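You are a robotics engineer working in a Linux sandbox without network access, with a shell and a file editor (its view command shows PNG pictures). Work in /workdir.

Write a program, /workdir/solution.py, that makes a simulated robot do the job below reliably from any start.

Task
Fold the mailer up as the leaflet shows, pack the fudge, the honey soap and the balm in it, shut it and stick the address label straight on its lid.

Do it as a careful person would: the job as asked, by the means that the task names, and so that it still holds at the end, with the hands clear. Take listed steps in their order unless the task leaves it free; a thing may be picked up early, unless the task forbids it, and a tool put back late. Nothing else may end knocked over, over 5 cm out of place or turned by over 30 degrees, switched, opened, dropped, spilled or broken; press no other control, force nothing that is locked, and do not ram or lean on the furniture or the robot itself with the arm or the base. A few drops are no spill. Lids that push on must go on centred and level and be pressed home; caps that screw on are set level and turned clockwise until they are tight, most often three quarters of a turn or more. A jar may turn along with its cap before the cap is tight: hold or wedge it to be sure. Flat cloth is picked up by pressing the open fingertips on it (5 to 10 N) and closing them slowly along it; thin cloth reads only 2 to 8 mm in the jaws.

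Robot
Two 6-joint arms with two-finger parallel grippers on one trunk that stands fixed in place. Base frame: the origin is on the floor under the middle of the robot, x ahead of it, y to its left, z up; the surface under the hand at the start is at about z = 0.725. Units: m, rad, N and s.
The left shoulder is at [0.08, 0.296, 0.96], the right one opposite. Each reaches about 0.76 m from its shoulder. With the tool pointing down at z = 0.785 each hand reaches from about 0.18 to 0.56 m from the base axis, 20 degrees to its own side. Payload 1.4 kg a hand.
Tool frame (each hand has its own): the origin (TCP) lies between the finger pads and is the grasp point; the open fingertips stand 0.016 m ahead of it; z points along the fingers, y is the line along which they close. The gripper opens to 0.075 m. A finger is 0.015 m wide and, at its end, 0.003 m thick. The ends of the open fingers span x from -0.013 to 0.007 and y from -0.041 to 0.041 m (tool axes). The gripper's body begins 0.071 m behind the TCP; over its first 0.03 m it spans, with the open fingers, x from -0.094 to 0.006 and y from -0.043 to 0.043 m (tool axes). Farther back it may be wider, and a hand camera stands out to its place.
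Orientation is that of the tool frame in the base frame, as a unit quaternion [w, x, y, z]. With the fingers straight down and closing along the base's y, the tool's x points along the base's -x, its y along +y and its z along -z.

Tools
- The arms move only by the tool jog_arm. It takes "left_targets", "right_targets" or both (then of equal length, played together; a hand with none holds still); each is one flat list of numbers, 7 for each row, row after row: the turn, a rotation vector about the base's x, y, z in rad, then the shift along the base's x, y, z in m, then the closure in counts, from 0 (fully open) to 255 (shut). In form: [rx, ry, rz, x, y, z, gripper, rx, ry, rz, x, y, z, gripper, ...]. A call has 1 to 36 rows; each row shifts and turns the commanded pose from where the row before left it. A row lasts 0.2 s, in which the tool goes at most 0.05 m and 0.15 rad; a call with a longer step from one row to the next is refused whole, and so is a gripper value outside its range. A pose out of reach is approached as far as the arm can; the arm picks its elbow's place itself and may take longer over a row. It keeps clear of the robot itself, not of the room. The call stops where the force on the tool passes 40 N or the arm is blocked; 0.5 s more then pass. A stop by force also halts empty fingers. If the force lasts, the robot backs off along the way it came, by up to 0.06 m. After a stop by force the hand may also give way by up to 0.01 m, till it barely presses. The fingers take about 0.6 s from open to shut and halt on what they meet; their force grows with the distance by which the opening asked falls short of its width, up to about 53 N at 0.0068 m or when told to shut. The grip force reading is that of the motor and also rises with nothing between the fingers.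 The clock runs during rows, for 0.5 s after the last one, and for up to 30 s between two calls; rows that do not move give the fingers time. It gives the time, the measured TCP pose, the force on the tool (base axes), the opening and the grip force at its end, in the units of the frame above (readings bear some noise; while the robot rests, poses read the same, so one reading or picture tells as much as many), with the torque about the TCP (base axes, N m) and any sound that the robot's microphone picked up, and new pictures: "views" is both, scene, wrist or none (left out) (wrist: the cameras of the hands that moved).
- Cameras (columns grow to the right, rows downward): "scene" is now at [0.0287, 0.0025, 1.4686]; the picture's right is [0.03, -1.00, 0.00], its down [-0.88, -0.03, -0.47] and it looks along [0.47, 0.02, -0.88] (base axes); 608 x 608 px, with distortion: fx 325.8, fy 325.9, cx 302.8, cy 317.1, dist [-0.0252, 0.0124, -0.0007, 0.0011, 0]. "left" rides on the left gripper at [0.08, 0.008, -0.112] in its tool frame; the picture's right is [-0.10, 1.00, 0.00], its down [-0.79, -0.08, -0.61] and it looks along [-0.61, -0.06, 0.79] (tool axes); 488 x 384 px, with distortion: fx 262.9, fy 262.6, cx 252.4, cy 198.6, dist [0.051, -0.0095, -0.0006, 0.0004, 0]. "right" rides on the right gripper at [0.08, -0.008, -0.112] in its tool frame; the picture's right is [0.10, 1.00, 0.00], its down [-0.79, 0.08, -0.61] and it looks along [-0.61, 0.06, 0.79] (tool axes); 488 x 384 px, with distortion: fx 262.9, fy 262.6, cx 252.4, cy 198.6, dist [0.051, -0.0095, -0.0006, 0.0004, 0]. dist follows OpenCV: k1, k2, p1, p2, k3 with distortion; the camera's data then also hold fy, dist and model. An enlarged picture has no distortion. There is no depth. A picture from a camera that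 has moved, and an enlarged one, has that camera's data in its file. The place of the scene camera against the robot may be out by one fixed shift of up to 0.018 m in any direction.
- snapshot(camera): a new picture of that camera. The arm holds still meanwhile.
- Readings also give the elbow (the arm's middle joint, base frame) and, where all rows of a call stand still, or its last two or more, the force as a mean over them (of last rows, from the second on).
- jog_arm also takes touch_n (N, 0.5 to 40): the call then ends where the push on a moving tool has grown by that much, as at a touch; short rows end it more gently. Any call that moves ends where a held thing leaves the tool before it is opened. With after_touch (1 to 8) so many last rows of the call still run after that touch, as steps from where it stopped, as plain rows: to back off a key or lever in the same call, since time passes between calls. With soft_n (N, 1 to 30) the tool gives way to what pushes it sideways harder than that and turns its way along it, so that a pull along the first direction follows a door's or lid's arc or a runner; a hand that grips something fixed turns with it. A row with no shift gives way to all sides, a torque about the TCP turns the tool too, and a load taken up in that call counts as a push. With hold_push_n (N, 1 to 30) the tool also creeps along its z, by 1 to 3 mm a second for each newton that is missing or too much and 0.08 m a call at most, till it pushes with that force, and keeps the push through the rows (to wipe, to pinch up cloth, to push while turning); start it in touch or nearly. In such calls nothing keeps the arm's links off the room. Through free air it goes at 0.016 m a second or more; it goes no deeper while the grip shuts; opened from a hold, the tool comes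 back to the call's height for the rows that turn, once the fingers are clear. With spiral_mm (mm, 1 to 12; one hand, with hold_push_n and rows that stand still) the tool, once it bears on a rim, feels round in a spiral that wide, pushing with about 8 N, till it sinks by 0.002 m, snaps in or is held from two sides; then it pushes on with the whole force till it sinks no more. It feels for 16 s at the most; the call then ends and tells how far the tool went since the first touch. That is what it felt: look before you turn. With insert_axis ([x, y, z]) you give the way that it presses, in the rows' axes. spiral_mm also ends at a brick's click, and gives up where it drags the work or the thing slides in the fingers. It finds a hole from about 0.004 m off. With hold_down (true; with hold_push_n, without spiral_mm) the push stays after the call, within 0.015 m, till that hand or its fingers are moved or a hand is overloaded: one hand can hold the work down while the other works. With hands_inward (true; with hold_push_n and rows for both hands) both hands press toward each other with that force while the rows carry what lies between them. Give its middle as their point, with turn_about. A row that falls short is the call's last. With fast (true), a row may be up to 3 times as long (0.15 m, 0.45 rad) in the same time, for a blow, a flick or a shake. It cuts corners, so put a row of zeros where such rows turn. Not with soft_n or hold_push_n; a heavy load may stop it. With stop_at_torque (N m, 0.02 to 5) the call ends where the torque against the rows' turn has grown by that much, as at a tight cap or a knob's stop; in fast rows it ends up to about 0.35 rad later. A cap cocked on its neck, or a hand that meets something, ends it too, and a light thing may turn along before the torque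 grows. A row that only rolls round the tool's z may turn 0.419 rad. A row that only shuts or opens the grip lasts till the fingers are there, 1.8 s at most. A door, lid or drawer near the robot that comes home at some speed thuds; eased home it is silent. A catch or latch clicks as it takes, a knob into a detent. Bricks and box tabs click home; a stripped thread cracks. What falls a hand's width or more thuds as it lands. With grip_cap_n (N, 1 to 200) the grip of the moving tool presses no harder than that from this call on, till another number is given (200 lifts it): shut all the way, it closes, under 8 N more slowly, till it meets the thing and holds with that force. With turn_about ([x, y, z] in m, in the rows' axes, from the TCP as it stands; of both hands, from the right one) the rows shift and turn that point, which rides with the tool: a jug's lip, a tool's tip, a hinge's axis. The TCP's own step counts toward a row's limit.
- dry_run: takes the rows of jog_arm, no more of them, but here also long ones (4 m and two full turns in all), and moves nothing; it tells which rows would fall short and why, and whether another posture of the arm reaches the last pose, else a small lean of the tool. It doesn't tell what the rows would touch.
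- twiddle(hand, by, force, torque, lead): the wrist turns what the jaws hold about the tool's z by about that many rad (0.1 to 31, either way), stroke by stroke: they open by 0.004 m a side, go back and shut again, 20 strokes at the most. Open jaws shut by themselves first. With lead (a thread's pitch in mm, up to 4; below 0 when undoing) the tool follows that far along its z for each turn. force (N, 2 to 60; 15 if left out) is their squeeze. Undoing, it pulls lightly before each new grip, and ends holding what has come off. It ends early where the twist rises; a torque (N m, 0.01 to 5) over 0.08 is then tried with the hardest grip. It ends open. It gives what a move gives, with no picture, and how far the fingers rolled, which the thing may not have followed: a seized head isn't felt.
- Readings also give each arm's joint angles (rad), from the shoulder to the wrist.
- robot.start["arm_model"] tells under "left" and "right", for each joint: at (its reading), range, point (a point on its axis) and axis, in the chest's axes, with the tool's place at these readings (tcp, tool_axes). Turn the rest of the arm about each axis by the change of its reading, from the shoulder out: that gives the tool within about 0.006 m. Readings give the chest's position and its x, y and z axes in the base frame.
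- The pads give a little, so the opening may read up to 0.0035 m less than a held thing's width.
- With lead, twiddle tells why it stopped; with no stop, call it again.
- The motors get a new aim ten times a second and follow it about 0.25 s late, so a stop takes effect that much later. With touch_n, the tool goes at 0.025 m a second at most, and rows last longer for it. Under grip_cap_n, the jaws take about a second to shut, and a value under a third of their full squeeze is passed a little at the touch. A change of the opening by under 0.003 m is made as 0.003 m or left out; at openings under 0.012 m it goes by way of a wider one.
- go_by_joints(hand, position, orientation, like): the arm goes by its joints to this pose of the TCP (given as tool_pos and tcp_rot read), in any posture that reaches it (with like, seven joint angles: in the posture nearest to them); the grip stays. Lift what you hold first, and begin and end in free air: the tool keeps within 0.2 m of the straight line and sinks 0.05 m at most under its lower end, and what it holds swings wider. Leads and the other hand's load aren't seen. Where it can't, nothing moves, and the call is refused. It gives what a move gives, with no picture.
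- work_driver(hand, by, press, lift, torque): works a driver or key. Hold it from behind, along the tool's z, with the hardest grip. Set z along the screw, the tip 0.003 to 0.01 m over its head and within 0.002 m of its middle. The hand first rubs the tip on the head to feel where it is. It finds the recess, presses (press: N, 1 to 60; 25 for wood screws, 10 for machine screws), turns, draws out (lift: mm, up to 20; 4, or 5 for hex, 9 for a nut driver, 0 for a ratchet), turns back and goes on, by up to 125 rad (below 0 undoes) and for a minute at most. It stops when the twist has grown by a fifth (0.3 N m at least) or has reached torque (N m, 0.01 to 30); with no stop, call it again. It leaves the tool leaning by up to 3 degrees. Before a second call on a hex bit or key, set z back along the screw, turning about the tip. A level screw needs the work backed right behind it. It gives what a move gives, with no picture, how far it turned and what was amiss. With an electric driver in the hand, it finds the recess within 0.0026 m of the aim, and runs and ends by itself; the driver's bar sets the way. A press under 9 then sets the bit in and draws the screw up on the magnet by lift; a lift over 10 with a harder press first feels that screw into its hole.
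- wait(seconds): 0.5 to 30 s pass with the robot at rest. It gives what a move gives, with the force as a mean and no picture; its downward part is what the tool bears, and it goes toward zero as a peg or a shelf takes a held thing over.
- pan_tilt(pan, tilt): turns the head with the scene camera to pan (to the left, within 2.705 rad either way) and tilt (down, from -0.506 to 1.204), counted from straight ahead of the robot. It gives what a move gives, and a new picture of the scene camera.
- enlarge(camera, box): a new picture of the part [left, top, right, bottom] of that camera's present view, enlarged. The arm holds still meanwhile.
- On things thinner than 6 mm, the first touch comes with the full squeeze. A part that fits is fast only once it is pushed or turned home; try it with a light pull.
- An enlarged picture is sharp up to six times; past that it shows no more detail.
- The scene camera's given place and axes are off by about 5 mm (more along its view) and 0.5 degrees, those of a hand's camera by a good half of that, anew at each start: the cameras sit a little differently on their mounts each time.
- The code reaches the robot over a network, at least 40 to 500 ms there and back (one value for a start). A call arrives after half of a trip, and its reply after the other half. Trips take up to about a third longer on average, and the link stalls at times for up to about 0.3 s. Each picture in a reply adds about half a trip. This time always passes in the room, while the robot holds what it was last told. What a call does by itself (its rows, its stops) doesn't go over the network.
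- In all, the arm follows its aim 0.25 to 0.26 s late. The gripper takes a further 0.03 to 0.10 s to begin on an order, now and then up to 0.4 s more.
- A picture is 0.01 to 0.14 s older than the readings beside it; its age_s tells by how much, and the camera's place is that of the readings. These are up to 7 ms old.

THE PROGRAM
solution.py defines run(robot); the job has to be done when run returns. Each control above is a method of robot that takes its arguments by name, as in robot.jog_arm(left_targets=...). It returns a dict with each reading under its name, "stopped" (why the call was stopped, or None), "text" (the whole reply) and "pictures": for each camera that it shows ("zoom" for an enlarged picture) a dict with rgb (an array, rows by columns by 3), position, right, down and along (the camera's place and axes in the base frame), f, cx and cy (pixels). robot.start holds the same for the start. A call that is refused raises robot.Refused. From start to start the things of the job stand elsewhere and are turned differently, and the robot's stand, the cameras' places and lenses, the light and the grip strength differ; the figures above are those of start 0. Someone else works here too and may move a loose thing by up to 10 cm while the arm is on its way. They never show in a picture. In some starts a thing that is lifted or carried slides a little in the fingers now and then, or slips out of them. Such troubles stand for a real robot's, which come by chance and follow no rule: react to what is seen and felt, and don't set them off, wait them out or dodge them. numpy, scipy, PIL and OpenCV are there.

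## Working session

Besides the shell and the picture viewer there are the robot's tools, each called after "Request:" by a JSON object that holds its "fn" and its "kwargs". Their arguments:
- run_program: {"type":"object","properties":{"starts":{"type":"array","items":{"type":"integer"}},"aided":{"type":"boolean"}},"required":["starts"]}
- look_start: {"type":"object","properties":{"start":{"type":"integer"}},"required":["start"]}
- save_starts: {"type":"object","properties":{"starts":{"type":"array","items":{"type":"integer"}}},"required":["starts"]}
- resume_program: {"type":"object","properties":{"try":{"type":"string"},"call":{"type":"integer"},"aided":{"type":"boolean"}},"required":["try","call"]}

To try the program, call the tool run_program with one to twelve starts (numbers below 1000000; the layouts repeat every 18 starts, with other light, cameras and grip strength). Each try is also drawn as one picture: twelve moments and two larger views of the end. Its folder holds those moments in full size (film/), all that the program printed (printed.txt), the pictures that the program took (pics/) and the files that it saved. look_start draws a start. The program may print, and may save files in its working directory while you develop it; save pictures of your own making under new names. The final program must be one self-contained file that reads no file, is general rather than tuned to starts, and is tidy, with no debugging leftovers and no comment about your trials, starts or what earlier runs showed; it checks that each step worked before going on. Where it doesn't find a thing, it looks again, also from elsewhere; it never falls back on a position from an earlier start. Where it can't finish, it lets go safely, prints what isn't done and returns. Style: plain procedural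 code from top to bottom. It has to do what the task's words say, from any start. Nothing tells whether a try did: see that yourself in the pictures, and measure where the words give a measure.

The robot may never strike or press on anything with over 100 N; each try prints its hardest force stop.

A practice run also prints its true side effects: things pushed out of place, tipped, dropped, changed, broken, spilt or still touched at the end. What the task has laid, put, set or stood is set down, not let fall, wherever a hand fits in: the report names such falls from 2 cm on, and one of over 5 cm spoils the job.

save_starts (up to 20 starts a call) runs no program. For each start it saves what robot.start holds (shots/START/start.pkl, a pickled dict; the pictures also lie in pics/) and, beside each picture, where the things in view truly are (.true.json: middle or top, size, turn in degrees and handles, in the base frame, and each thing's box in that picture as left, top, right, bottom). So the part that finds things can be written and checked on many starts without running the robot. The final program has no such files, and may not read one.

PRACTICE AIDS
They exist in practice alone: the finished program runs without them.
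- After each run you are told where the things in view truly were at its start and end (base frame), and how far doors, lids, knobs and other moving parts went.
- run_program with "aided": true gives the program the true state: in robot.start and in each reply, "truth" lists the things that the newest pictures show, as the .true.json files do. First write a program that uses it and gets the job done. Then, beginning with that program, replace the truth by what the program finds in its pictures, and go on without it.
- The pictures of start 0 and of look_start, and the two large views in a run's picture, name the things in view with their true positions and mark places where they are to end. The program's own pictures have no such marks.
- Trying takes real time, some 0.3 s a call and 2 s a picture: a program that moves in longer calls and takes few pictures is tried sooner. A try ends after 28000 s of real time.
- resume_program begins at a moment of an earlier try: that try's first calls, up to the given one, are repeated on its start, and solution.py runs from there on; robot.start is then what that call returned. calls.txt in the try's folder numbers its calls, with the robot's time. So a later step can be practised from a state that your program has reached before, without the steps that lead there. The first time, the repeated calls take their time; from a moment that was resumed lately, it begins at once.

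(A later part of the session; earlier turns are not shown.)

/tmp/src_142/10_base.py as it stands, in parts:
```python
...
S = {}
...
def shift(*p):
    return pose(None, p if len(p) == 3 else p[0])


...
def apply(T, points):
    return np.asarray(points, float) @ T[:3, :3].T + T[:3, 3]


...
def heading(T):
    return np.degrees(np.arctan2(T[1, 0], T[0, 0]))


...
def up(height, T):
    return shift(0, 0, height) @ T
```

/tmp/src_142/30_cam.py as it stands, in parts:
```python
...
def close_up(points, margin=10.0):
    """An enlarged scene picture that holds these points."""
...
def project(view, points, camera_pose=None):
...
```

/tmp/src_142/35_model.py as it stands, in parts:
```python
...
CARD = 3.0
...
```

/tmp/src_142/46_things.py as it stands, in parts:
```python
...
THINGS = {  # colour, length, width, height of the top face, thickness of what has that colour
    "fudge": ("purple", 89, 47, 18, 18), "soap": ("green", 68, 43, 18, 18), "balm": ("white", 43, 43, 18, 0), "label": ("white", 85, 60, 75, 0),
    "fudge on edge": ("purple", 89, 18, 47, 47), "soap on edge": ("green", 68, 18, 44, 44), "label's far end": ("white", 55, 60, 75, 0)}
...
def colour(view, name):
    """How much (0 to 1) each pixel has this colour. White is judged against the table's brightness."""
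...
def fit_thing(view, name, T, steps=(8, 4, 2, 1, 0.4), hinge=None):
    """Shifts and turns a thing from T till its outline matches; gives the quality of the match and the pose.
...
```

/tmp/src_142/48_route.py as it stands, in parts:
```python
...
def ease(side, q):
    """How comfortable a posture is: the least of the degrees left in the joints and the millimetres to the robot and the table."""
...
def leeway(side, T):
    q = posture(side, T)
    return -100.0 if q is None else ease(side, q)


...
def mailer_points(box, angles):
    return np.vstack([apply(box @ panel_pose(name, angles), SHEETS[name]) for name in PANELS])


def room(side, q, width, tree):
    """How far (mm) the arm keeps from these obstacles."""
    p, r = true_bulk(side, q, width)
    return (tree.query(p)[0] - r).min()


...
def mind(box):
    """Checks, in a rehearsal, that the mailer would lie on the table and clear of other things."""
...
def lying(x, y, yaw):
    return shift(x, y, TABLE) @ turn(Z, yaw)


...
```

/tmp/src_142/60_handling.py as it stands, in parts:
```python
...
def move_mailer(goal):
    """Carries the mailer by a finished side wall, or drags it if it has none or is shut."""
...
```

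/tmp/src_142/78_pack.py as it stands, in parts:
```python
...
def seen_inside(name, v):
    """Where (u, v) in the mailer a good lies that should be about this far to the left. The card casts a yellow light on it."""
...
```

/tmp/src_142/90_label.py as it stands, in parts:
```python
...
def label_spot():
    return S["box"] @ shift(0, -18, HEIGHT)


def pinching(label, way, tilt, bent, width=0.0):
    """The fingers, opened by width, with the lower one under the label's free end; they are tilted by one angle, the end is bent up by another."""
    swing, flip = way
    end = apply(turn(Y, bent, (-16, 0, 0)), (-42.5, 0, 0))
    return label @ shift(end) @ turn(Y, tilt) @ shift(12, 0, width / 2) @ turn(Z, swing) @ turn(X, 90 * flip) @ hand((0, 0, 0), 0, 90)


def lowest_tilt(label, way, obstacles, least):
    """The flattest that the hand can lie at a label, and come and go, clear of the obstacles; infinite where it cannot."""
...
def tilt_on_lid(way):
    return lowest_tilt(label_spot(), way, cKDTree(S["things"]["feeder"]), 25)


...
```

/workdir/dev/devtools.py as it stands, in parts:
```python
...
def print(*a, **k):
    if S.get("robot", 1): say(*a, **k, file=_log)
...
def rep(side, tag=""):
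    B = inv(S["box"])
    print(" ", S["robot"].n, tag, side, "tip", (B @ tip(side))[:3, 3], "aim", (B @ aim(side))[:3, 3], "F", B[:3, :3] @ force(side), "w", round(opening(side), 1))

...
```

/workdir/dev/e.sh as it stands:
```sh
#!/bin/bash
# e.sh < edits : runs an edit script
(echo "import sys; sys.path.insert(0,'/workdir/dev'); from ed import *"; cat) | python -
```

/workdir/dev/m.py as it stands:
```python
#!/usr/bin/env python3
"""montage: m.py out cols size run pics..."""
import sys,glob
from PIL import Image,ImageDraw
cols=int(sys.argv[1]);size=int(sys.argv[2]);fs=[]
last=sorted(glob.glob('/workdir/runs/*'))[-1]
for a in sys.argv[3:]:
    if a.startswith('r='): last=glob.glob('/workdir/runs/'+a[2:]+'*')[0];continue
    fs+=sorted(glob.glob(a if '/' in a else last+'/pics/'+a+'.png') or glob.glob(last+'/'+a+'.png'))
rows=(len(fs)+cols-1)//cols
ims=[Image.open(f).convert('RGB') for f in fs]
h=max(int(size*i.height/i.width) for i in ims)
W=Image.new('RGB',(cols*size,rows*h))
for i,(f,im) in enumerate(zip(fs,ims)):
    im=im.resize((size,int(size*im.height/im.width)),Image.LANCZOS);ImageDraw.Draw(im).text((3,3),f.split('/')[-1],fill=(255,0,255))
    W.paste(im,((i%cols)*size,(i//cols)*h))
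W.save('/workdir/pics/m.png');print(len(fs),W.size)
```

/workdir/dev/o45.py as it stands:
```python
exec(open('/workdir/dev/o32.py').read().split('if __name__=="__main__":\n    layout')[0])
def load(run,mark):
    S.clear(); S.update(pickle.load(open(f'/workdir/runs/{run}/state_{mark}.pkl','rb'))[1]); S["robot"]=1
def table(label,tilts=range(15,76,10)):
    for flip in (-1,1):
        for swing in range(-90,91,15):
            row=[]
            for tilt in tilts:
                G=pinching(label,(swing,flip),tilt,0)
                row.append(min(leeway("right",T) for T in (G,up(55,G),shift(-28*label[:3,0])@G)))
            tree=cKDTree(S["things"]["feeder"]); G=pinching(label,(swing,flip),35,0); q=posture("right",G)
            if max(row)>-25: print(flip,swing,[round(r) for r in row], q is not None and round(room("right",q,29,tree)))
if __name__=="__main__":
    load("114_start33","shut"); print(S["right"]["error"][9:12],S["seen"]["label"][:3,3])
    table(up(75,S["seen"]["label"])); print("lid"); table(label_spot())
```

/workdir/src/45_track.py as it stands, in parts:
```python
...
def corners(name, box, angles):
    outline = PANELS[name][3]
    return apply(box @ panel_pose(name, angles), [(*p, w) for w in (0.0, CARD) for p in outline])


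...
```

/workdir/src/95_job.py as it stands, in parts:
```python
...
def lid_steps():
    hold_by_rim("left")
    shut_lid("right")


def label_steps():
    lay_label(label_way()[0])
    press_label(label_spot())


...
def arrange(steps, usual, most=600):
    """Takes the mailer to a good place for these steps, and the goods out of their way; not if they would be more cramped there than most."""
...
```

```bash
cd /workdir && cat src/90_label.py | cut -c1-200; sed -n '170,230p' src/78_pack.py | cut -c1-200
```

```text
# ---------------------------------------------------------------- the label

LABEL_WAYS = [(swing, flip) for flip, swings in ((-1, (-30, -15, 0, -45, 15)), (1, (30, 45, 15, 60, 0))) for swing in swings]


def label_spot():
    return S["box"] @ shift(0, -18, HEIGHT)


def pinching(label, way, tilt, bent, width=0.0):
    """The fingers, opened by width, with the lower one under the label's free end; they are tilted by one angle, the end is bent up by another."""
    swing, flip = way
    end = apply(turn(Y, bent, (-16, 0, 0)), (-42.5, 0, 0))
    return label @ shift(end) @ turn(Y, tilt) @ shift(12, 0, width / 2) @ turn(Z, swing) @ turn(X, 90 * flip) @ hand((0, 0, 0), 0, 90)


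def lowest_tilt(label, way, obstacles, least):
    """The flattest that the hand can lie at a label, and come and go, clear of the obstacles; infinite where it cannot."""
    def free(T):
        q = posture("right", T)
        return q is not None and ease("right", q) > 4 and room("right", q, 20.0, obstacles) > 15

    for tilt in range(least, 61, 5):
        if all(free(up(rise, shift(-back * label[:3, 0]) @ pinching(label, way, tilt, 0))) for back, rise in ((0, 0), (30, 0), (35, 60), (0, 75))):
            return tilt
    return np.inf


def tilt_on_lid(way):
    return lowest_tilt(label_spot(), way, cKDTree(S["things"]["feeder"]), 25)


def label_way():
    """The way to hold the label that lets the hand lie flattest at the feeder and over the lid, and its tilt at the feeder."""
    mailer = cKDTree(mailer_points(S["box"], S["angles"]))
    tilts = {way: lowest_tilt(up(75, S["seen"]["label"]), way, mailer, 15) for way in LABEL_WAYS}
    costs = {way: np.hypot(tilt, tilt_on_lid(way)) for way, tilt in tilts.items() if tilt < np.inf}
    expect(min(costs.values(), default=np.inf) < np.inf, "the label is out of reach")
    way = min(costs, key=costs.get)
    if not S["robot"]:
        cramp(90 - costs[way], 40)
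    return way, tilts[way]


def take_label():
    """Bends up the end that stands out from the feeder, pinches it and peels the label off."""
    before = None
    for _ in range(4):
        label, (way, tilt) = up(75, find("label")), label_way()
        width = min(70.0, (18 + 30 * np.sin(np.radians(tilt))) / np.cos(np.radians(tilt)))
        travel({"right": up(50, shift(-28 * label[:3, 0]) @ pinching(label, way, tilt, 0))}, width)
        view = snapshot("right")
        quality, seen = fit_thing(view, "label", S["seen"]["label"], (2, 1, 0.4))
        print("   hover label", round(quality, 2), (inv(label) @ up(75, seen))[:3, 3], round(gap(label, seen)[1], 1), way, tilt, tilt_on_lid(way)); cv2.imwrite("label_hover.png", view["rgb"][..., ::-1
        if (quality > 0.45 and max(gap(label, up(75, seen))) < 10) or (quality > 0.15 and before is not None and max(gap(label, before)) < 2):
            break
        before = label
        park("right")
    else:
        raise Failed("the label is not where it was seen")
    G = pinching(label, way, tilt, 0)
    go("right", shift(-28 * label[:3, 0]) @ G, G, speed=60, settle=1)
    lead("right", G, settle=1)
    lab("around")  #D
    go("right", up(-8, pinching(label, way, tilt, 0, width)), *[pinching(label, way, tilt, bent, width) for bent in np.linspace(0, tilt, 4)], speed=40)
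    lab("bent")  #D
    S["way"] = way
    go("right", (pinching(label, way, tilt, tilt), 0.0), speed=20, settle=3, grip_cap_n=200)
    lab("shut")  #D
    go("right", *[up(rise, pinching(label, way, tilt, tilt)) for rise in (55, 75)], speed=40, settle=1)
    lab("lifted")  #D


def slide_in_hand(T, name, hinge=None):
    """How far the held label, which should be at T, has slid aside and turned in the fingers, going by the named part of it."""
    if not S["robot"]:
        return np.eye(4)
    view, part = close_up(block(T, 85, 60, 0), 8), shift((85 - THINGS[name][1]) / 2, 0, -75)
    behind = np.float32((view["yellow"] > 0.2) | (colour(view, "teal") > 0.5))
    expect(sample(behind, project(view, block(T, 60, 50, 0))).mean() < 0.8, "the hand holds no label")
    quality, seen = fit_thing(view, name, T @ part, (4, 2, 1, 0.4), hinge)
    slide = inv(T) @ seen @ inv(part)
    aside, angle = slide[1, 3], heading(slide)
    print("   slide", round(quality, 2), slide[:3, 3], round(angle, 1))  #D
    return shift(0, aside, 0) @ turn(Z, angle) if quality > 0.4 and max(abs(aside), abs(angle)) < 25 else np.eye(4)


def lay_label(way):
    """Lays the label on the lid, far end first, and anew if it lies askew. The left hand pins it while the right one lets go."""
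    def sloping(slope, height):
        return spot @ shift(42.5, 0, height) @ turn(Y, slope) @ shift(-42.5, 0, 0)

    def holding(slope, height):
        return sloping(slope, height) @ turn(Y, tilt - slope, (-16, 0, 0)) @ grip

    spot, tilt, grip = label_spot(), tilt_on_lid(way), pinching(np.eye(4), way, 0, 0)
    expect(tilt < np.inf, "the lid is out of reach")
    droop = tilt + 7
    S["right"]["load"] = [(*apply(inv(grip) @ turn(Y, 7, (-16, 0, 0)), (u, v, 0)), 13) for u in (-10, 12, 34) for v in (-22, 0, 22)]
    travel({"right": holding(droop, 35)})
    S["right"]["load"], S["way"] = [], None
    lead("right", holding(droop, 10), settle=1)
    slide = slide_in_hand(sloping(droop, 10), "label", hinge=(-30, 0, 75))
    lab("above")  #D
    for again in range(3):
        if again:
            go("right", *[holding(s, 0) for s in np.linspace(1, droop, 5)], holding(droop, 10), speed=25)
            locate_mailer(lid=3)
            spot = label_spot()
        grip = inv(slide) @ grip
        for height in (10, 6):
            lead("right", holding(droop, height), settle=1)
        go("right", *[holding(s, 0) for s in np.linspace(droop, 1, 5)], speed=25, settle=1)
        slide = slide_in_hand(spot, "label's far end")
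        lab("flat"); truth()  #D
        if abs(slide[1, 3]) < 8 and abs(heading(slide)) < 3.5:
            break
    hold("left", spot @ hand((24, 3, 0), -75, 32, -18), 8)
    lab("pinned")  #D
    go("right", 8.0, settle=2)
    go("right", shift(-25 * spot[:3, 0]) @ aim("right"), speed=20, settle=1)
    ease_off("left", rise=20)
    park("left")
    go("right", up(60, shift(-10 * spot[:3, 0]) @ aim("right")))
    park("right")
    lab("left")  #D


def press_label(spot):
    """Dabs the label on all over with both fingertips."""
    for u, v in ((12, 0), (-12, 0), (-12, 20), (12, 20), (12, -20), (-12, -20)):
        dab = spot @ hand((u, v, 0), -90, 15)
        if gap(aim("left"), dab)[0] > 60:
            travel({"left": up(40, dab)})
        go("left", (up(14, dab), 42.0), up(4, dab), settle=1)
        bear_down("left", dab, 10)
        go("left", up(2, tip("left")), up(14, tip("left")), speed=60)
    go("left", up(60, aim("left")))
    park("left")
    lab("pressed")  #D


def label_on_lid():
    """The label's pose where it is seen on the lid; None where it is not."""
    spot = label_spot()
    quality, T = fit_thing(close_up(corners("lid", S["box"], S["angles"]), 16), "label", up(-75, spot))
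    T = up(75, T @ turn(Z, wrap(heading(inv(spot) @ T), 180) - heading(inv(spot) @ T)))
    print("   on lid", round(quality, 2), (inv(spot) @ T)[:2, 3], round(heading(inv(spot) @ T), 1))  #D
    return T if quality > 0.45 and gap(spot, T)[0] < 70 else None
def put_right(name):
    """Looks where a packed good lies, and shifts it if a wing or the tuck flap would come down on it."""
    length, width, _, end, _, _, pitches = GOODS[name]
    held = gripping(np.eye(4), pitches[0])
    for tries in range(3):
        park("left")
        look_at_mailer()
        u, v = seen_inside(name, 0 if name == "soap" else end)
        goods(name)  #D
        if name == "soap" or (u - length / 2 > -47 and abs(end) - 5 < abs(v) < 74.5 - width / 2):
            return
        expect(tries < 2, f"the {name} lies in the lid's way")
        there = shift((u - 5) * S["box"][:3, 0]) @ packed(name, v, 0) @ held
        travel({"left": up(95, there)}, width + 10.0)
        go("left", up(25, there), speed=80, settle=1)
        lead("left", there, speed=50, settle=1)
        go("left", 0.0, grip_cap_n=6, settle=4)
        set_down(name, held)


def put_in(name):
    """Sets a good down in its place in the mailer, after a look at how it sits in the hand."""
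    _, width, start, _, _, _, pitches = GOODS[name]
    find(name)
    if best_grasp(name, pitches)[0] < 3:
        set_aside(name)
    held = gripping(np.eye(4), pick_up(name, pitches))
    travel({"left": packed(name, start, 95) @ held})
    expect_grip("left", width - 0.5, 3.5, name)
    if name != "balm":
        quality, seen = fit_thing(snapshot("left"), name, tip("left") @ inv(held), (4, 2, 1, 0.4))
        along, _, rise = (held @ inv(tip("left")) @ seen)[:3, 3]
        print("   in hand", name, round(quality, 2), (held @ inv(tip("left")) @ seen)[:3, 3]); goods("held")  #D
        held = shift(-along, 0, -np.clip(rise, -3, 3) / 2) @ held if quality > 0.4 else held
    go("left", packed(name, start, 80) @ held, packed(name, start, 30) @ held, speed=80, settle=1)
    for w in (30, 2):
        lead("left", packed(name, start, w) @ held, speed=40, settle=1)
    set_down(name, held)
    if name == "soap":
        close_up_to_fudge()


def pack(name):
    if name not in S["inside"]:
        put_in(name)
    put_right(name)
```

```bash
cd /workdir && cat > dev/o50.py <<'E'
exec(open('/workdir/dev/o45.py').read().split('def table')[0])
load(sys.argv[1],"shut")
print(S["seen"]["label"][:3,3],heading(S["seen"]["label"]), S["right"]["error"][9:12])
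mailer = cKDTree(mailer_points(S["box"], S["angles"]))
def best_ease(label,way,tilt):
    out=[]
    for back, rise in ((0, 0), (30, 0), (35, 60), (0, 75)):
        out.append(leeway("right",up(rise, shift(-back * label[:3, 0]) @ pinching(label, way, tilt, 0))))
    return min(out)
W=[(s,f) for f in (-1,1) for s in range(-75,76,15)]
for way in W:
    print(way, 'feeder',[round(best_ease(up(75,S["seen"]["label"]),way,t)) for t in range(15,61,10)], end='')
    for x in (405,419,433,447):
        S["box"]=lying(x,-14,4); print(' |',x,[round(best_ease(label_spot(),way,t)) for t in range(25,61,10)],end='')
    print()
E
python dev/o50.py 147_start61; python dev/m.py 3 480 r=147_start71 failed_soap0 failed_soap
```

```text
[ 572.4 -433.   725. ] 37.19999999999999 [ 21.  -12.6  -0.4]
(-75, -1) feeder [-100, -100, -100, -100, -100] | 405 [-100, -100, -100, -100] | 419 [-100, -100, -100, -100] | 433 [-100, -100, -100, -100] | 447 [-100, -100, -100, -100]
(-60, -1) feeder [-100, -100, -100, -100, -100] | 405 [-100, -100, -100, -100] | 419 [-100, -100, -100, -100] | 433 [-100, -100, -100, -100] | 447 [-100, -100, -100, -100]
(-45, -1) feeder [-100, -100, -100, -100, -100] | 405 [-100, -100, -100, -100] | 419 [-100, -100, -100, -100] | 433 [-100, -100, -100, -100] | 447 [-100, -100, -100, -100]
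(-30, -1) feeder [-100, 1, -100, -100, -100] | 405 [-9, 12, 23, 18] | 419 [5, 25, 25, 19] | 433 [19, 29, 26, 19] | 447 [20, 29, 26, 19]
(-15, -1) feeder [1, -100, -100, -100, -100] | 405 [-10, 14, 41, 44] | 419 [4, 26, 42, 44] | 433 [17, 33, 42, 45] | 447 [25, 34, 43, 45]
(0, -1) feeder [-100, -100, -100, -100, -100] | 405 [-15, 14, 44, 55] | 419 [-5, 23, 50, 56] | 433 [7, 33, 51, 58] | 447 [20, 43, 52, 59]
(15, -1) feeder [-100, -100, -100, -100, -100] | 405 [-16, 15, 34, 39] | 419 [-7, 23, 35, 41] | 433 [5, 33, 37, 43] | 447 [18, 34, 38, 45]
(30, -1) feeder [-100, -100, -100, -100, -100] | 405 [-100, 16, 22, 27] | 419 [-100, 19, 24, 29] | 433 [-100, 20, 26, 31] | 447 [1, 21, 28, 34]
(45, -1) feeder [-100, -100, -100, -100, -100] | 405 [-100, -100, 15, 20] | 419 [-100, -100, 17, 22] | 433 [-100, 1, 20, 25] | 447 [-100, 4, 22, 27]
(60, -1) feeder [-100, -100, -100, -100, -100] | 405 [-100, -100, -100, 14] | 419 [-100, -100, 1, 17] | 433 [-100, -100, 5, 21] | 447 [-100, -100, 9, 24]
(75, -1) feeder [-100, -100, -100, -100, -100] | 405 [-100, -100, -100, -100] | 419 [-100, -100, -100, -100] | 433 [-100, -100, -100, 0] | 447 [-100, -100, -100, 0]
(-75, 1) feeder [-100, -100, -100, -100, 1] | 405 [-100, -100, -100, -100] | 419 [-100, -100, -100, -100] | 433 [-100, -100, -100, -100] | 447 [-100, -100, -100, -100]
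(-60, 1) feeder [-100, -100, 3, 14, 24] | 405 [-100, -100, -100, -100] | 419 [-100, -100, -100, -100] | 433 [-100, -100, -100, -100] | 447 [-100, -100, -100, -100]
(-45, 1) feeder [-100, 9, 22, 35, 42] | 405 [-100, -100, -100, -100] | 419 [-100, -100, -100, -100] | 433 [-100, -100, -100, -100] | 447 [-100, -100, -100, -100]
(-30, 1) feeder [12, 29, 45, 50, 54] | 405 [-100, -100, -100, -100] | 419 [-100, -100, -100, -100] | 433 [-100, -100, -100, -100] | 447 [-100, -100, -100, -100]
(-15, 1) feeder [28, 35, 44, 53, 63] | 405 [-100, -100, -100, -100] | 419 [-100, -100, -100, -100] | 433 [-100, -100, -100, -100] | 447 [-100, -100, -100, -100]
(0, 1) feeder [17, 26, 36, 46, 41] | 405 [-100, -100, -100, -100] | 419 [-100, -100, -100, -100] | 433 [-100, -100, -100, -100] | 447 [-100, -100, -100, -100]
(15, 1) feeder [13, 18, 18, 13, -100] | 405 [-100, -100, -100, -100] | 419 [-100, -100, -100, -100] | 433 [-100, 3, -100, -100] | 447 [1, 4, -100, -100]
(30, 1) feeder [-100, -100, -100, -100, -100] | 405 [-100, -100, 4, 1] | 419 [-100, 2, 5, 3] | 433 [-100, 5, 7, 4] | 447 [-100, 8, 8, 5]
(45, 1) feeder [-100, -100, -100, -100, -100] | 405 [-100, -100, 7, 6] | 419 [-100, -100, 10, 7] | 433 [-100, -100, 11, 8] | 447 [-100, 2, 12, 9]
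(60, 1) feeder [-100, -100, -100, -100, -100] | 405 [-100, -100, -6, -5] | 419 [-100, -100, -6, -5] | 433 [-100, -100, -6, -5] | 447 [-100, -4, -6, -5]
(75, 1) feeder [-100, -100, -100, -100, -100] | 405 [-100, -100, -100, -100] | 419 [-100, -100, -100, -100] | 433 [-100, -100, -27, -30] | 447 [-100, -100, -27, -30]
2 (1440, 480)
```

View /workdir/pics/m.png

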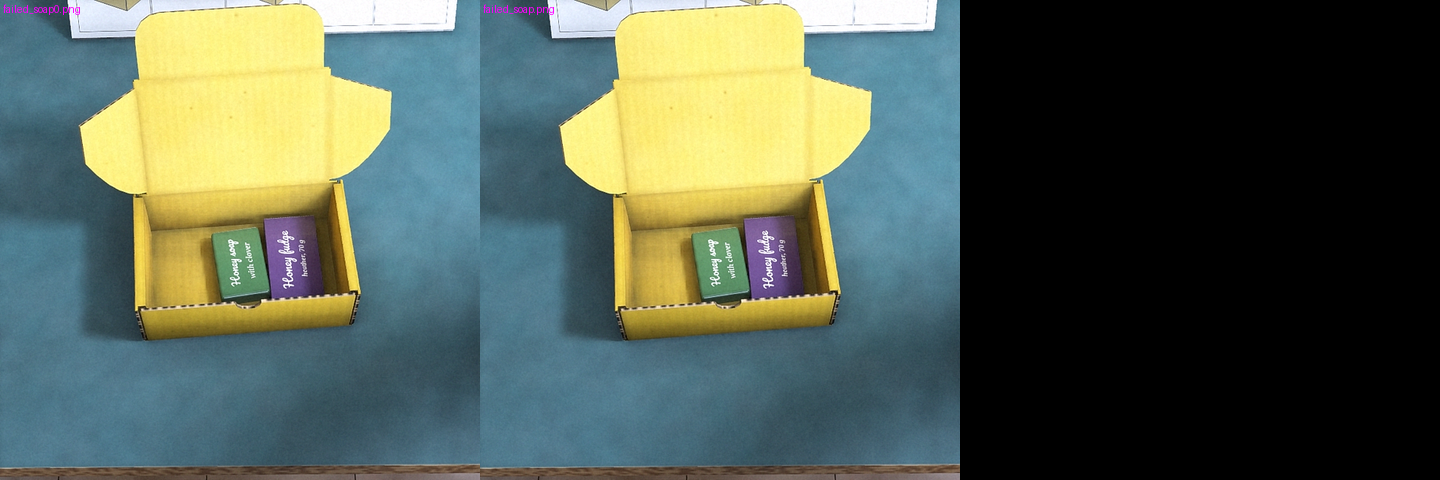

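```bash
cd /workdir && cat src/46_things.py | cut -c1-200; sed -n 1,27p src/30_cam.py | cut -c1-200; cat > dev/o51.py <<'E'
exec(open('/workdir/dev/o50.py').read().split('W=[')[0])
for way in ((-15,1),(0,1),(15,1)):
  for x,y in ((400,-14),(425,-14),(450,-14),(425,40),(425,-70)):
    print(way,x,y,end='')
    for yaw in (-15,0,10,20,30,40):
        S["box"]=lying(x,y,yaw); print(' |',yaw,[round(best_ease(label_spot(),way,t)) for t in range(25,61,10)],end='')
    print()
E
python dev/o51.py 147_start61 | sed 's/-100/X/g'
```

```text
# ---------------------------------------------------------------- finding the other things

THINGS = {  # colour, length, width, height of the top face, thickness of what has that colour
    "fudge": ("purple", 89, 47, 18, 18), "soap": ("green", 68, 43, 18, 18), "balm": ("white", 43, 43, 18, 0), "label": ("white", 85, 60, 75, 0),
    "fudge on edge": ("purple", 89, 18, 47, 47), "soap on edge": ("green", 68, 18, 44, 44), "label's far end": ("white", 55, 60, 75, 0)}
GRID = np.arange(100, 901, 2.0), np.arange(-700, 701, 2.0)


def colour(view, name):
    """How much (0 to 1) each pixel has this colour. White is judged against the table's brightness."""
    if name not in view:
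        r, g, b = np.log(cv2.GaussianBlur(view["rgb"], (0, 0), 0.6) + 4).transpose(2, 0, 1)
        red, blue = r - g, b - g
        teal = np.minimum(-red - 0.15, blue + 0.2) / 0.1
        dim = np.median(r[teal > 0.5]) if np.mean(teal > 0.5) > 0.02 else np.percentile(r, 20)
        view.update(purple=(np.minimum(red + 0.15, blue) - 0.1) / 0.12, green=(np.minimum(-red, -blue) - 0.08) / 0.15, teal=teal,
                    white=np.minimum((r - dim - 0.45) / 0.45, (0.38 - np.maximum(np.abs(red), np.abs(blue))) / 0.15))
    return np.clip(view[name], 0, 1)


def shape_of(name):
    _, length, width, top, thick = THINGS[name]
    around = np.radians(np.arange(0, 360, 15))
    outline = np.c_[np.cos(around), np.sin(around)] if length == width else np.array([(1, 1), (1, -1), (-1, -1), (-1, 1)])
    return np.array([(*p, w) for p in outline * (length / 2, width / 2) for w in (top, top - thick)])


def contrast(view, image, points, band):
    """How much more of the colour lies just inside the outline of these points than just outside it."""
    hull = cv2.convexHull(project(view, points).astype(np.float32))[:, 0]
    sides = np.roll(hull, -1, 0) - hull
    lengths = np.linalg.norm(sides, axis=1) + 1e-6
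    spots = (hull + sides * np.linspace(0.08, 0.92, 9)[:, None, None, None]
             + (sides[:, ::-1] * (1, -1) / lengths[:, None]) * band * vec(-1, -0.4, 0.4, 1)[:, None, None])
    return np.nan_to_num(vec(0.5, 0.5, -0.5, -0.5) @ sample(image, spots)).mean(0) @ lengths / lengths.sum()


def fit_thing(view, name, T, steps=(8, 4, 2, 1, 0.4), hinge=None):
    """Shifts and turns a thing from T till its outline matches; gives the quality of the match and the pose.

    A hand's camera is near enough to tell its distance as well. A thing that is held at a hinge may droop about it.
    """
    shape, image = shape_of(name), colour(view, THINGS[name][0])
    scale = np.linalg.norm(np.diff(project(view, apply(T, [(0, 0, 18), (0, 1, 18)])), axis=0))
    for step in steps:
        def rated(T):
            return contrast(view, image, apply(T, shape), max(1.5, 1.5 * step * scale, 1.5 * scale)), T

        axes = [Z if hinge else X, Y] + [unit(apply(inv(T), view["pose"][:3, 3]) - shape.mean(0))] * (view["camera"] != "scene" and step < 4)
        tries = [shift(s * step * axis) for s in (1, -1) for axis in axes] + [turn(Z, s * 1.5 * step) for s in (1, -1) if name != "balm"]
        tries += [turn(axis, s * step, hinge) for s in (1, -1) for axis in (Y, Z) if hinge]
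        best = max((rated(T @ turn(Z, a)) for a in range(0, 180 if step == 8 and name != "balm" else 1, 15)), key=lambda found: found[0])
        while (better := max((rated(best[1] @ D) for D in tries), key=lambda found: found[0]))[0] > best[0] + 1e-4:
            best = better
        T = best[1]
    return best


def spot_thing(view, name):
    """The best match for a thing anywhere in a picture; None where there is none."""
    tint, length, width, top, _ = THINGS[name]
    image = colour(view, tint)
    r = np.hypot(*np.meshgrid(*[np.arange(-70, 71, 2.0)] * 2))
    inner, outer = r < width / 2, np.abs(r - np.hypot(length, width * (length != width)) / 2 - 11) < 5
    flat = from_above(view, image, shift(0, 0, TABLE + top), *GRID)
    score = cv2.filter2D(flat, -1, (inner / inner.sum() - 3 * outer / outer.sum()).astype(np.float32))
    found = []
    while len(found) < 3 and score.max() > 0.3:
        i, j = np.unravel_index(score.argmax(), score.shape)
        quality, T = fit_thing(view, name, shift(GRID[0][i], GRID[1][j], TABLE))
        found.append((score.max() + quality, T))
        cv2.circle(score, (int(j), int(i)), 25, 0, -1)
    rating, T = max(found, key=lambda found: found[0], default=(0, None))
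    return T if rating > (1.1 if tint == "white" else 0.8) else None


def outlines(view, image):
    """Convex outlines on the table of the patches that have a colour, the largest first."""
    flat = from_above(view, image, shift(0, 0, TABLE), *GRID)
    flat = cv2.morphologyEx((flat > 0.5).astype(np.uint8), cv2.MORPH_OPEN, np.ones((5, 5), np.uint8))
    patches = sorted(cv2.findContours(flat, cv2.RETR_EXTERNAL, cv2.CHAIN_APPROX_SIMPLE)[0], key=cv2.contourArea, reverse=True)
    return [np.c_[GRID[0][p[:, 0, 1]], GRID[1][p[:, 0, 0]]].astype(np.float32) for p in patches if cv2.contourArea(p) > 1500]


def survey_table(view):
    """Notes the part of the table that is in sight and the leaflet that stands on it."""
    S["table"] = cv2.convexHull(np.vstack(outlines(view, colour(view, "teal"))))
    for patch in outlines(view, colour(view, "white")):
        if abs(patch[:, 1].mean()) < 400 and patch[:, 0].mean() > 550:
            hull = cv2.approxPolyDP(cv2.convexHull(patch), 6, True)[:, 0]
            a, b = max(zip(hull, np.roll(hull, -1, 0)), key=lambda e: abs(e[0][1] - e[1][1]) - 1.5 * (e[0][0] + e[1][0]))
            foot = shift(*(a + b) / 2, TABLE) @ turn(Z, wrap(np.degrees(np.arctan2(*(b - a)[::-1])) - 90, 180))
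            S["things"]["leaflet"] = block(foot @ turn(Y, 12), 0, np.linalg.norm(b - a), 280)
            return


# ---------------------------------------------------------------- cameras

def given_camera(picture):
    axes = np.stack([picture["right"], picture["down"], picture["along"]], 1)
    return pose(squared_up(axes), 1e3 * np.array(picture["position"]))


def view_of(picture, camera):
    """A picture with its lens, the best known pose of its camera and a measure of yellowness."""
    rgb = picture["rgb"][..., :3].astype(np.float32)
    view = {"rgb": rgb, "camera": camera, "f": vec(picture["f"], picture.get("fy") or picture["f"]),
            "centre": vec(picture["cx"], picture["cy"]), "dist": picture.get("dist"),
            "yellow": (np.minimum(rgb[..., 0], rgb[..., 1]) - rgb[..., 2]) / (rgb.sum(-1) + 20)}
    if camera == "scene":
        view["pose"] = S["scene"] @ given_camera(picture)
    else:
        view["joints"] = joints(camera)
        view["pose"] = true_eye(S[camera], view["joints"])
    return view


def snapshot(camera):
    return view_of(S["robot"].snapshot(camera=camera)["pictures"][camera], camera)


[ 572.4 -433.   725. ] 37.19999999999999 [ 21.  -12.6  -0.4]
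(-15, 1) 400 -14 | -15 [X, X, X, X] | 0 [X, X, X, X] | 10 [X, X, X, X] | 20 [X, X, X, X] | 30 [2, 11, 12, 11] | 40 [X, 12, 20, 27]
(-15, 1) 425 -14 | -15 [X, X, X, X] | 0 [X, X, X, X] | 10 [X, X, X, X] | 20 [4, X, X, X] | 30 [4, 16, 15, 15] | 40 [X, 18, 24, 29]
(-15, 1) 450 -14 | -15 [X, X, X, X] | 0 [X, X, X, X] | 10 [X, X, X, X] | 20 [9, 5, 3, 3] | 30 [6, 19, 19, 18] | 40 [1, 22, 29, 32]
(-15, 1) 425 40 | -15 [X, X, X, X] | 0 [X, X, X, X] | 10 [X, X, X, X] | 20 [X, X, X, X] | 30 [14, 11, 9, 9] | 40 [8, 23, 23, 23]
(-15, 1) 425 -70 | -15 [X, X, X, X] | 0 [X, X, X, X] | 10 [X, X, X, X] | 20 [2, 9, 8, 8] | 30 [X, 10, 17, 24] | 40 [X, 10, 17, 25]
(0, 1) 400 -14 | -15 [X, X, X, X] | 0 [X, X, X, X] | 10 [X, X, X, X] | 20 [X, 9, 8, 7] | 30 [X, 11, 19, 22] | 40 [X, 15, 22, 30]
(0, 1) 425 -14 | -15 [X, X, X, X] | 0 [X, X, X, X] | 10 [3, X, X, X] | 20 [X, 13, 11, 10] | 30 [X, 17, 24, 24] | 40 [X, 20, 27, 35]
(0, 1) 450 -14 | -15 [X, X, X, X] | 0 [X, X, X, X] | 10 [7, 2, X, X] | 20 [3, 15, 14, 13] | 30 [X, 22, 27, 27] | 40 [5, 25, 32, 38]
(0, 1) 425 40 | -15 [X, X, X, X] | 0 [X, X, X, X] | 10 [X, X, X, X] | 20 [11, 7, 5, 4] | 30 [6, 19, 18, 18] | 40 [6, 27, 30, 30]
(0, 1) 425 -70 | -15 [X, X, X, X] | 0 [X, X, X, X] | 10 [X, 6, 4, 4] | 20 [X, 9, 15, 19] | 30 [X, 11, 17, 25] | 40 [X, 16, 22, 30]
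(15, 1) 400 -14 | -15 [X, X, X, X] | 0 [X, X, X, X] | 10 [X, 6, 3, 2] | 20 [X, 11, 17, 16] | 30 [X, 15, 21, 29] | 40 [4, 21, 28, 36]
(15, 1) 425 -14 | -15 [X, X, X, X] | 0 [2, X, X, X] | 10 [X, 9, 6, 5] | 20 [X, 16, 19, 19] | 30 [X, 20, 27, 32] | 40 [10, 27, 34, 42]
(15, 1) 450 -14 | -15 [X, X, X, X] | 0 [5, X, X, X] | 10 [X, 11, 9, 7] | 20 [X, 21, 21, 21] | 30 [4, 25, 32, 33] | 40 [17, 33, 40, 45]
(15, 1) 425 40 | -15 [X, X, X, X] | 0 [X, X, X, X] | 10 [7, 4, X, X] | 20 [1, 15, 13, 12] | 30 [3, 25, 25, 24] | 40 [11, 32, 36, 37]
(15, 1) 425 -70 | -15 [X, X, X, X] | 0 [X, 3, X, X] | 10 [X, 6, 13, 14] | 20 [X, 10, 17, 24] | 30 [X, 16, 23, 30] | 40 [16, 26, 32, 39]
```

```bash
cd /workdir && dev/e.sh <<'E'
rep('''def lowest_tilt(label, way, obstacles, least):''','''def lowest_tilt(label, way, obstacles, least, margin=4):''')
rep('''ease("right", q) > 4 and room("right", q, 20.0, obstacles) > 15''','''ease("right", q) > margin and room("right", q, 20.0, obstacles) > 15''')
rep('''def tilt_on_lid(way):
    return lowest_tilt(label_spot(), way, cKDTree(S["things"]["feeder"]), 25)''','''def tilt_on_lid(way):
    """A rehearsal leaves more to spare, as the mailer will not come to lie just where it is planned."""
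    return lowest_tilt(label_spot(), way, cKDTree(S["things"]["feeder"]), 25, 4 if S["robot"] else 11)''')
cut('''def seen_inside(name, v):''','''    print("   inside", name''','''def seen_inside(name, v):
    """Where (u, v) in the mailer a good lies that should be about this far to the left. The card casts more or less yellow light on it."""
    def fitted(gains):
        balanced, tint = {**view, "rgb": view["rgb"] * np.float32(gains)}, THINGS[name][0]
        colour(balanced, tint)
        cv2.fillConvexPoly(balanced[tint], cv2.convexHull(project(view, corners("front", S["box"], S["angles"])).astype(np.int32)), np.nan)
        return fit_thing(balanced, name, S["box"] @ shift(4, v, CARD), (6, 4, 2, 1, 0.4))

    view = close_up(apply(S["box"], [(u, v, 30) for u in (-60, 60) for v in (-95, 95)]))
    quality, T = max(map(fitted, ((1, 1, 1), (0.95, 1, 1.17), (0.9, 1, 1.35), (0.85, 1, 1.55))), key=lambda found: found[0])
''')
rep('''    """Takes the mailer to a good place for these steps, and the goods out of their way; not if they would be more cramped there than most."""''',
'''    """Takes the mailer to a good place for these steps, and the goods out of their way. Tells whether a place less cramped than most was found."""''')
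rep('''    if strain > most:
        return
    if not S["robot"]:
        S["box"] = goal
        return mind(goal)
''','''    if strain > most:
        return False
    if not S["robot"]:
        S["box"] = goal
        mind(goal)
        return True
''')
rep('''        move_mailer(goal)


def arranged''','''        move_mailer(goal)
    return True


def arranged''')
rep('''    arrange(lambda: (lid_steps(), label_steps()), (368, -18, 0))
''','''    if not arrange(lambda: (lid_steps(), label_steps()), (368, -18, 0), most=40):
        arrange(lid_steps, (368, -18, 0))
''')
E
awk '/MARK fudge/,/MARK soap/' runs/147_start72/log.txt | cut -c1-220 | head -30; echo; awk '/MARK calibrate/,/MARK back/' runs/147_start65/log.txt | cut -c1-220 | grep -v -E "^   [0-9(]" | head -60;  grep -h "inside" runs/147*/log.txt | awk '{print $2,$3}' | sort | tr '\n' ' '
```

```text
cpu 4.4 MARK fudge call 468 t 774.9
   found soap [381.2 372.2] 124 0.69
   hover soap 0.78 [ 4.3  3.  -2.2] 0 pitch 30 comfort 15
   [stop] 476 stopped in row 4 (left hand): the held thing left the tool; the commanded pose is now the measured one
Could not pack the honey soap: stopped in row 4 (left hand): the held thing left the tool; the commanded pose is now the measured one.
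T 477  box[423, 42, 726],-89,0 B=89 F=89 Lbe=90 Lfe=90 Li=88 Lw=27 Lo=90 Lt=91 L=-25
   look 0.0 False
  SEEN stock [424.   48.4] 1.2 lw=30 l=-25
T 486  box[423, 42, 726],-89,0 Lbe=90 Lfe=90 Li=88 Lw=27 Lo=90 Lt=91
   found soap [382.9 372.6] 125 0.64
   hover soap 0.78 [ 3.1  2.  -2.2] 1 pitch 30 comfort 15
   detour left (-70, 0, 60) (0.5,) 25 22
   in hand soap 0.55 [ 1.4  1.  -0.2]
     tip [  0.1  14.3 106.4]   G held fudge [  5.2 -44.1  12.5] 0 t0 honey soap [ -5.8  14.1 112.5] 0 t1 balm [ 88.4 311.5   9.5] -5 t0
   down L [ 5.1 15.2 11.7] aim[ 6.2 15.  12.8] F[-0.4  0.3  1.2] w44.9 T 500  box[423, 42, 726],-89,0 B=89 F=89 Lbe=90 Lfe=90 Li=88 Lo=90 Lt=91 Rfe=90 Ri=86 Ro=90
   look 0.001 False
   inside soap 0.49 [-1.6  3. ] 2
   G soap fudge [  5.2 -45.1  12.5] 1 t0 honey soap [ 0.   2.  12.5] 3 t0 balm [ 88.4 311.5   9.5] -5 t0
cpu 3.5 MARK soap call 510 t 831.5

cpu 3.1 MARK calibrate call 55 t 84.0
   hover fudge 0.86 [1.6 3.4 0.4] 0 pitch 20 comfort 15
   drawbacks 105 [49. 11.] 54
   aside fudge [330. 300.] -45
   hover soap 0.75 [ 4.7 -0.4  0.3] 0 pitch 20 comfort 15
   drawbacks 96 [inf 39.] 65
   aside soap [540. 360.] 0
cpu 12.0 MARK ready call 78 t 139.7
   hover fudge 0.88 [-2.4 -0.6  0.4] 0 pitch 20 comfort 15
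   drawbacks 90 [inf inf] 56
   aside fudge [330. 450.] 45
   in L [185.7 130.9   2.3] aim[190.7  97.7  10.4] F[-0.9 10.5  0.8] w0.0 T 97  box[336, -63, 727],-81,0
   bent L [188.1  87.   58.7] aim[187.6  87.8  57.2] F[-3.2  2.6  0.4] w0.0 T 99  box[336, -63, 727],-81,0 Lw=5
   look 0.0011 False
  SEEN  [347.9 -64.8] 9.0 lw=5
   in L [185.2 132.4   1.9] aim[190.5  97.4  10.3] F[-4.2 14.4  4.5] w0.0 T 105  box[336, -63, 727],-81,0 Lw=5
   bent L [186.7  92.3  53.3] aim[187.5  87.8  52.4] F[-4.4  4.2  0.2] w0.0 T 107  box[336, -63, 727],-81,0 Lw=81
   look 0.001 False
  SEEN  [348.  -64.7] 9.0 lw=47
   look 0.0009 False
  SEEN  [348.  -64.7] 8.9 lw=47
T 114  box[336, -63, 727],-81,0
   around L [183.  105.1  27.9] aim[184.  105.2  26.3] F[-2.2  1.6  0.3] w22.0 R [-108.3 -401.9  253.8] aim[-112.1 -402.8  255. ] F[ 1.3 -0.7  0. ] w0.0 T 116  box[336, -63, 727],-81,0 Lw=44
   [stop] 120 stopped in row 8 (right hand): the force on the tool passed its limit at 50 N (the readings are from after the stop); the commanded pose is now the me
Could not raise the back wall: stopped in row 8 (right hand): the force on the tool passed its limit at 50 N (the readings are from after the stop); the commanded pose is now the measured one.
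T 121  box[337, -63, 726],-81,0 Lw=47
   look 0.0009 False
  SEEN stock [348.1 -65.2] 9.0 lw=47
T 133  box[336, -64, 727],-81,0
   around L [186.1 105.2  27.8] aim[184.  105.3  26.3] F[ 1.4 -0.5  1.5] w20.2 R [-111.9 -401.5  254.2] aim[-112.1 -402.2  255. ] F[ 0.3 -0.7 -1.4] w0.0 T 136  box[336, -64, 727],-81,0 Lw=44
   [stop] 140 stopped in row 8 (right hand): the force on the tool passed its limit at 44 N (the readings are from after the stop); the commanded pose is now the me
Could not raise the back wall: stopped in row 8 (right hand): the force on the tool passed its limit at 44 N (the readings are from after the stop); the commanded pose is now the measured one.
T 141  box[338, -64, 726],-81,0 Lw=47
   look 0.0009 False
  SEEN stock [350.1 -65.1] 8.9 lw=47
T 153  box[338, -63, 727],-81,0
   around L [182.4 104.1  26.9] aim[184.  105.3  26.2] F[-1.9  1.4  1.9] w20.2 R [-113.  -401.6  255.3] aim[-113.7 -402.1  255. ] F[-0.3 -1.1 -1.2] w0.0 T 156  box[338, -63, 727],-81,0 Lw=44
   pinched L [189.7 106.6  25.6] aim[190.3 107.4  26.2] F[1.1 0.3 1.9] w2.1 T 163  box[339, -64, 726],-81,0 Lw=46
   look 0.0008 False
  SEEN  [351.3 -64.5] 9.5 lw=33 b=37 l=-1
T 173  box[340, -63, 726],-80,0 B=36 F=1 Lw=32
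   behind L [120.2  74.2  31.5] aim[120.   74.   31.6] F[1.4 0.1 0.2] w0.0 T 175  box[340, -63, 726],-80,0 B=36 F=1 Lw=32 L=1
   held L [ 7.6 69.9 22.3] aim[-27.1 100.3  -3.7] F[10.6  5.2 21.3] w0.0 R [-37.8  -6.1   3.8] aim[-64.9 -23.6 -11.2] F[-5.9 -2.  23.2] w0.0 T 187  box[340, -63, 726],-80,0 B=152 F=1 Lbe=-44 Lw=32 L=-51
   [note] 188 the right forearm leant on something, up to 13 N
   out L [ 80.8 160.4  49.1] aim[ 80.7 160.   49.1] F[-1.5 -0.1 -0.3] w0.0 R [-38.5  -6.7   3.4] aim[-64.9 -23.6 -11.2] F[-4.8 -1.9 17. ] w0.0 T 188  box[340, -63, 726],-80,0 B=151 F=1 Lbe=-46 L=-49
   [note] 189 the right forearm leant on something, up to 10 N
   look 0.0016 False
  SEEN  [374.9 -58.7] 11.0 lw=35 b=89 l=-28 lbe=-23 rbe=-27
T 194  box[363, -57, 726],-79,0 Rbe=-27
cpu 9.3 MARK back call 194 t 374.8
balm 0.41 balm 0.43 balm 0.43 balm 0.44 balm 0.57 balm 0.59 balm 0.6 balm 0.73 balm 0.74 balm 0.76 balm 0.76 balm 0.77 fudge 0.61 fudge 0.61 fudge 0.62 fudge 0.66 fudge 0.66 fudge 0.67 fudge 0.67 fudge 0.67 fudge 0.68 fudge 0.73 fudge 0.73 fudge 0.75 soap 0.02 soap 0.22 soap 0.22 soap 0.22 soap 0.35 soap 0.4 soap 0.46 soap 0.48 soap 0.49 soap 0.51 soap 0.53 soap 0.55 soap 0.56 soap 0.56 soap 0.63 
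```

```bash
cd /workdir && grep -H "leant" runs/1[34]*/log.txt | sed 's/runs\///; s/\/log.txt://' | cut -c1-120; grep -H "note" runs/14[27]*/log.txt | grep -v -E "click|leant" | sed 's/runs\///; s/\/log.txt://' | cut -c1-200 | head; sed -n '115,122p;156,164p' runs/147_start65/calls.txt; python dev/m.py 2 640 r=147_start65 failed_back0 failed_back1; grep "place" runs/147_start65/log.txt | head -3 | cut -c1-250
```

```text
130_start36   [note] 189 the right forearm leant on something, up to 5 N
130_start36   [note] 190 the right forearm leant on something, up to 6 N
130_start37   [note] 147 the right forearm leant on something, up to 5 N
130_start37   [note] 148 the right forearm leant on something, up to 5 N
130_start38   [note] 203 the right forearm leant on something, up to 4 N
130_start39   [note] 177 the right forearm leant on something, up to 4 N
130_start39   [note] 178 the right forearm leant on something, up to 5 N
130_start39   [note] 179 the right forearm leant on something, up to 5 N
130_start40   [note] 159 the right forearm leant on something, up to 4 N
130_start40   [note] 160 the right forearm leant on something, up to 5 N
130_start40   [note] 165 the right forearm leant on something, up to 4 N
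130_start40   [note] 166 the right forearm leant on something, up to 4 N
130_start41   [note] 182 the right forearm leant on something, up to 5 N
130_start41   [note] 183 the right forearm leant on something, up to 5 N
130_start41   [note] 184 the right forearm leant on something, up to 4 N
130_start42   [note] 175 the right forearm leant on something, up to 4 N
130_start42   [note] 176 the right forearm leant on something, up to 5 N
130_start42   [note] 177 the right forearm leant on something, up to 5 N
130_start42   [note] 178 the right forearm leant on something, up to 4 N
130_start43   [note] 130 the right forearm leant on something, up to 4 N
130_start43   [note] 132 the right forearm leant on something, up to 4 N
130_start43   [note] 137 the right forearm leant on something, up to 4 N
130_start43   [note] 138 the right forearm leant on something, up to 4 N
130_start44   [note] 172 the right forearm leant on something, up to 4 N
130_start44   [note] 174 the right forearm leant on something, up to 4 N
130_start44   [note] 178 the right forearm leant on something, up to 6 N
130_start44   [note] 179 the right forearm leant on something, up to 5 N
130_start46   [note] 199 the right forearm leant on something, up to 4 N
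130_start46   [note] 200 the right forearm leant on something, up to 5 N
130_start46   [note] 206 the right forearm leant on something, up to 5 N
130_start46   [note] 711 the right wrist leant on something, up to 8 N
130_start46   [note] 712 the right wrist leant on something, up to 8 N
130_start46   [note] 713 the right wrist leant on something, up to 8 N
130_start46   [note] 714 the right wrist leant on something, up to 8 N
130_start46   [note] 715 the right wrist leant on something, up to 10 N
130_start47   [note] 133 the right forearm leant on something, up to 4 N
130_start47   [note] 138 the right forearm leant on something, up to 11 N
130_start47   [note] 139 the right forearm leant on something, up to 10 N
130_start52   [note] 144 the right forearm leant on something, up to 6 N
130_start52   [note] 145 the right forearm leant on something, up to 4 N
130_start52   [note] 146 the right forearm leant on something, up to 4 N
130_start52   [note] 152 the right forearm leant on something, up to 4 N
142_start53   [note] 150 the right forearm leant on something, up to 5 N
142_start53   [note] 151 the right forearm leant on something, up to 6 N
142_start54   [note] 189 the right forearm leant on something, up to 5 N
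142_start54   [note] 190 the right forearm leant on something, up to 4 N
142_start55   [note] 161 the right forearm leant on something, up to 5 N
142_start55   [note] 162 the right forearm leant on something, up to 4 N
142_start56   [note] 227 the right forearm leant on something, up to 4 N
142_start56   [note] 228 the right forearm leant on something, up to 4 N
142_start56   [note] 235 the right forearm leant on something, up to 4 N
142_start57   [note] 184 the right forearm leant on something, up to 4 N
142_start57   [note] 185 the right forearm leant on something, up to 5 N
142_start57   [note] 186 the right forearm leant on something, up to 5 N
142_start57   [note] 191 the right forearm leant on something, up to 4 N
142_start58   [note] 177 the right forearm leant on something, up to 4 N
142_start59   [note] 163 the right forearm leant on something, up to 6 N
142_start59   [note] 164 the right forearm leant on something, up to 6 N
142_start60   [note] 176 the right forearm leant on something, up to 5 N
142_start60   [note] 177 the right forearm leant on something, up to 4 N
142_start61   [note] 136 the right forearm leant on something, up to 5 N
142_start62   [note] 194 the right forearm leant on something, up to 5 N
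142_start64   [note] 641 the right wrist leant on something, up to 7 N
142_start64   [note] 642 the right wrist leant on something, up to 7 N
142_start64   [note] 643 the right wrist leant on something, up to 7 N
142_start64   [note] 644 the right wrist leant on something, up to 7 N
142_start64   [note] 645 the right wrist leant on something, up to 8 N
147_start54   [note] 191 the right forearm leant on something, up to 4 N
147_start54   [note] 196 the right forearm leant on something, up to 7 N
147_start54   [note] 197 the right forearm leant on something, up to 6 N
147_start55   [note] 157 the right forearm leant on something, up to 6 N
147_start55   [note] 158 the right forearm leant on something, up to 6 N
147_start55   [note] 165 the right forearm leant on something, up to 4 N
147_start61   [note] 133 the right forearm leant on something, up to 4 N
147_start61   [note] 135 the right forearm leant on something, up to 4 N
147_start61   [note] 140 the right forearm leant on something, up to 4 N
147_start61   [note] 141 the right forearm leant on something, up to 5 N
147_start62   [note] 185 the right forearm leant on something, up to 4 N
147_start62   [note] 191 the right forearm leant on something, up to 4 N
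147_start65   [note] 188 the right forearm leant on something, up to 13 N
147_start65   [note] 189 the right forearm leant on something, up to 10 N
147_start66   [note] 132 the right forearm leant on something, up to 4 N
147_start66   [note] 136 the right forearm leant on something, up to 6 N
147_start66   [note] 137 the right forearm leant on something, up to 8 N
147_start67   [note] 173 the right forearm leant on something, up to 4 N
147_start67   [note] 178 the right forearm leant on something, up to 5 N
147_start67   [note] 179 the right forearm leant on something, up to 6 N
147_start68   [note] 187 the right forearm leant on something, up to 5 N
147_start68   [note] 188 the right forearm leant on something, up to 5 N
147_start69   [note] 209 the right forearm leant on something, up to 7 N
147_start69   [note] 210 the right forearm leant on something, up to 6 N
147_start70   [note] 162 the right forearm leant on something, up to 5 N
147_start71   [note] 158 the right forearm leant on something, up to 4 N
147_start72   [note] 178 the right forearm leant on something, up to 5 N
147_start72   [note] 179 the right forearm leant on something, up to 6 N
115 228.7 s jog_arm
116 230.5 s jog_arm
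117 232.3 s jog_arm
118 236.1 s jog_arm
119 237.7 s jog_arm
120 239.9 s jog_arm
121 240.1 s enlarge
122 240.5 s enlarge
156 301.0 s jog_arm
157 302.7 s jog_arm
158 306.6 s jog_arm
159 308.2 s jog_arm
160 310.6 s jog_arm
161 311.9 s jog_arm
162 313.4 s jog_arm
163 314.8 s jog_arm
164 316.2 s jog_arm
2 (1280, 640)
  place [402.4   9.3   0. ] 0.0 staying inf 72 []
  place [397.4  40.3   0. ] 1.4 staying inf 76 []
```

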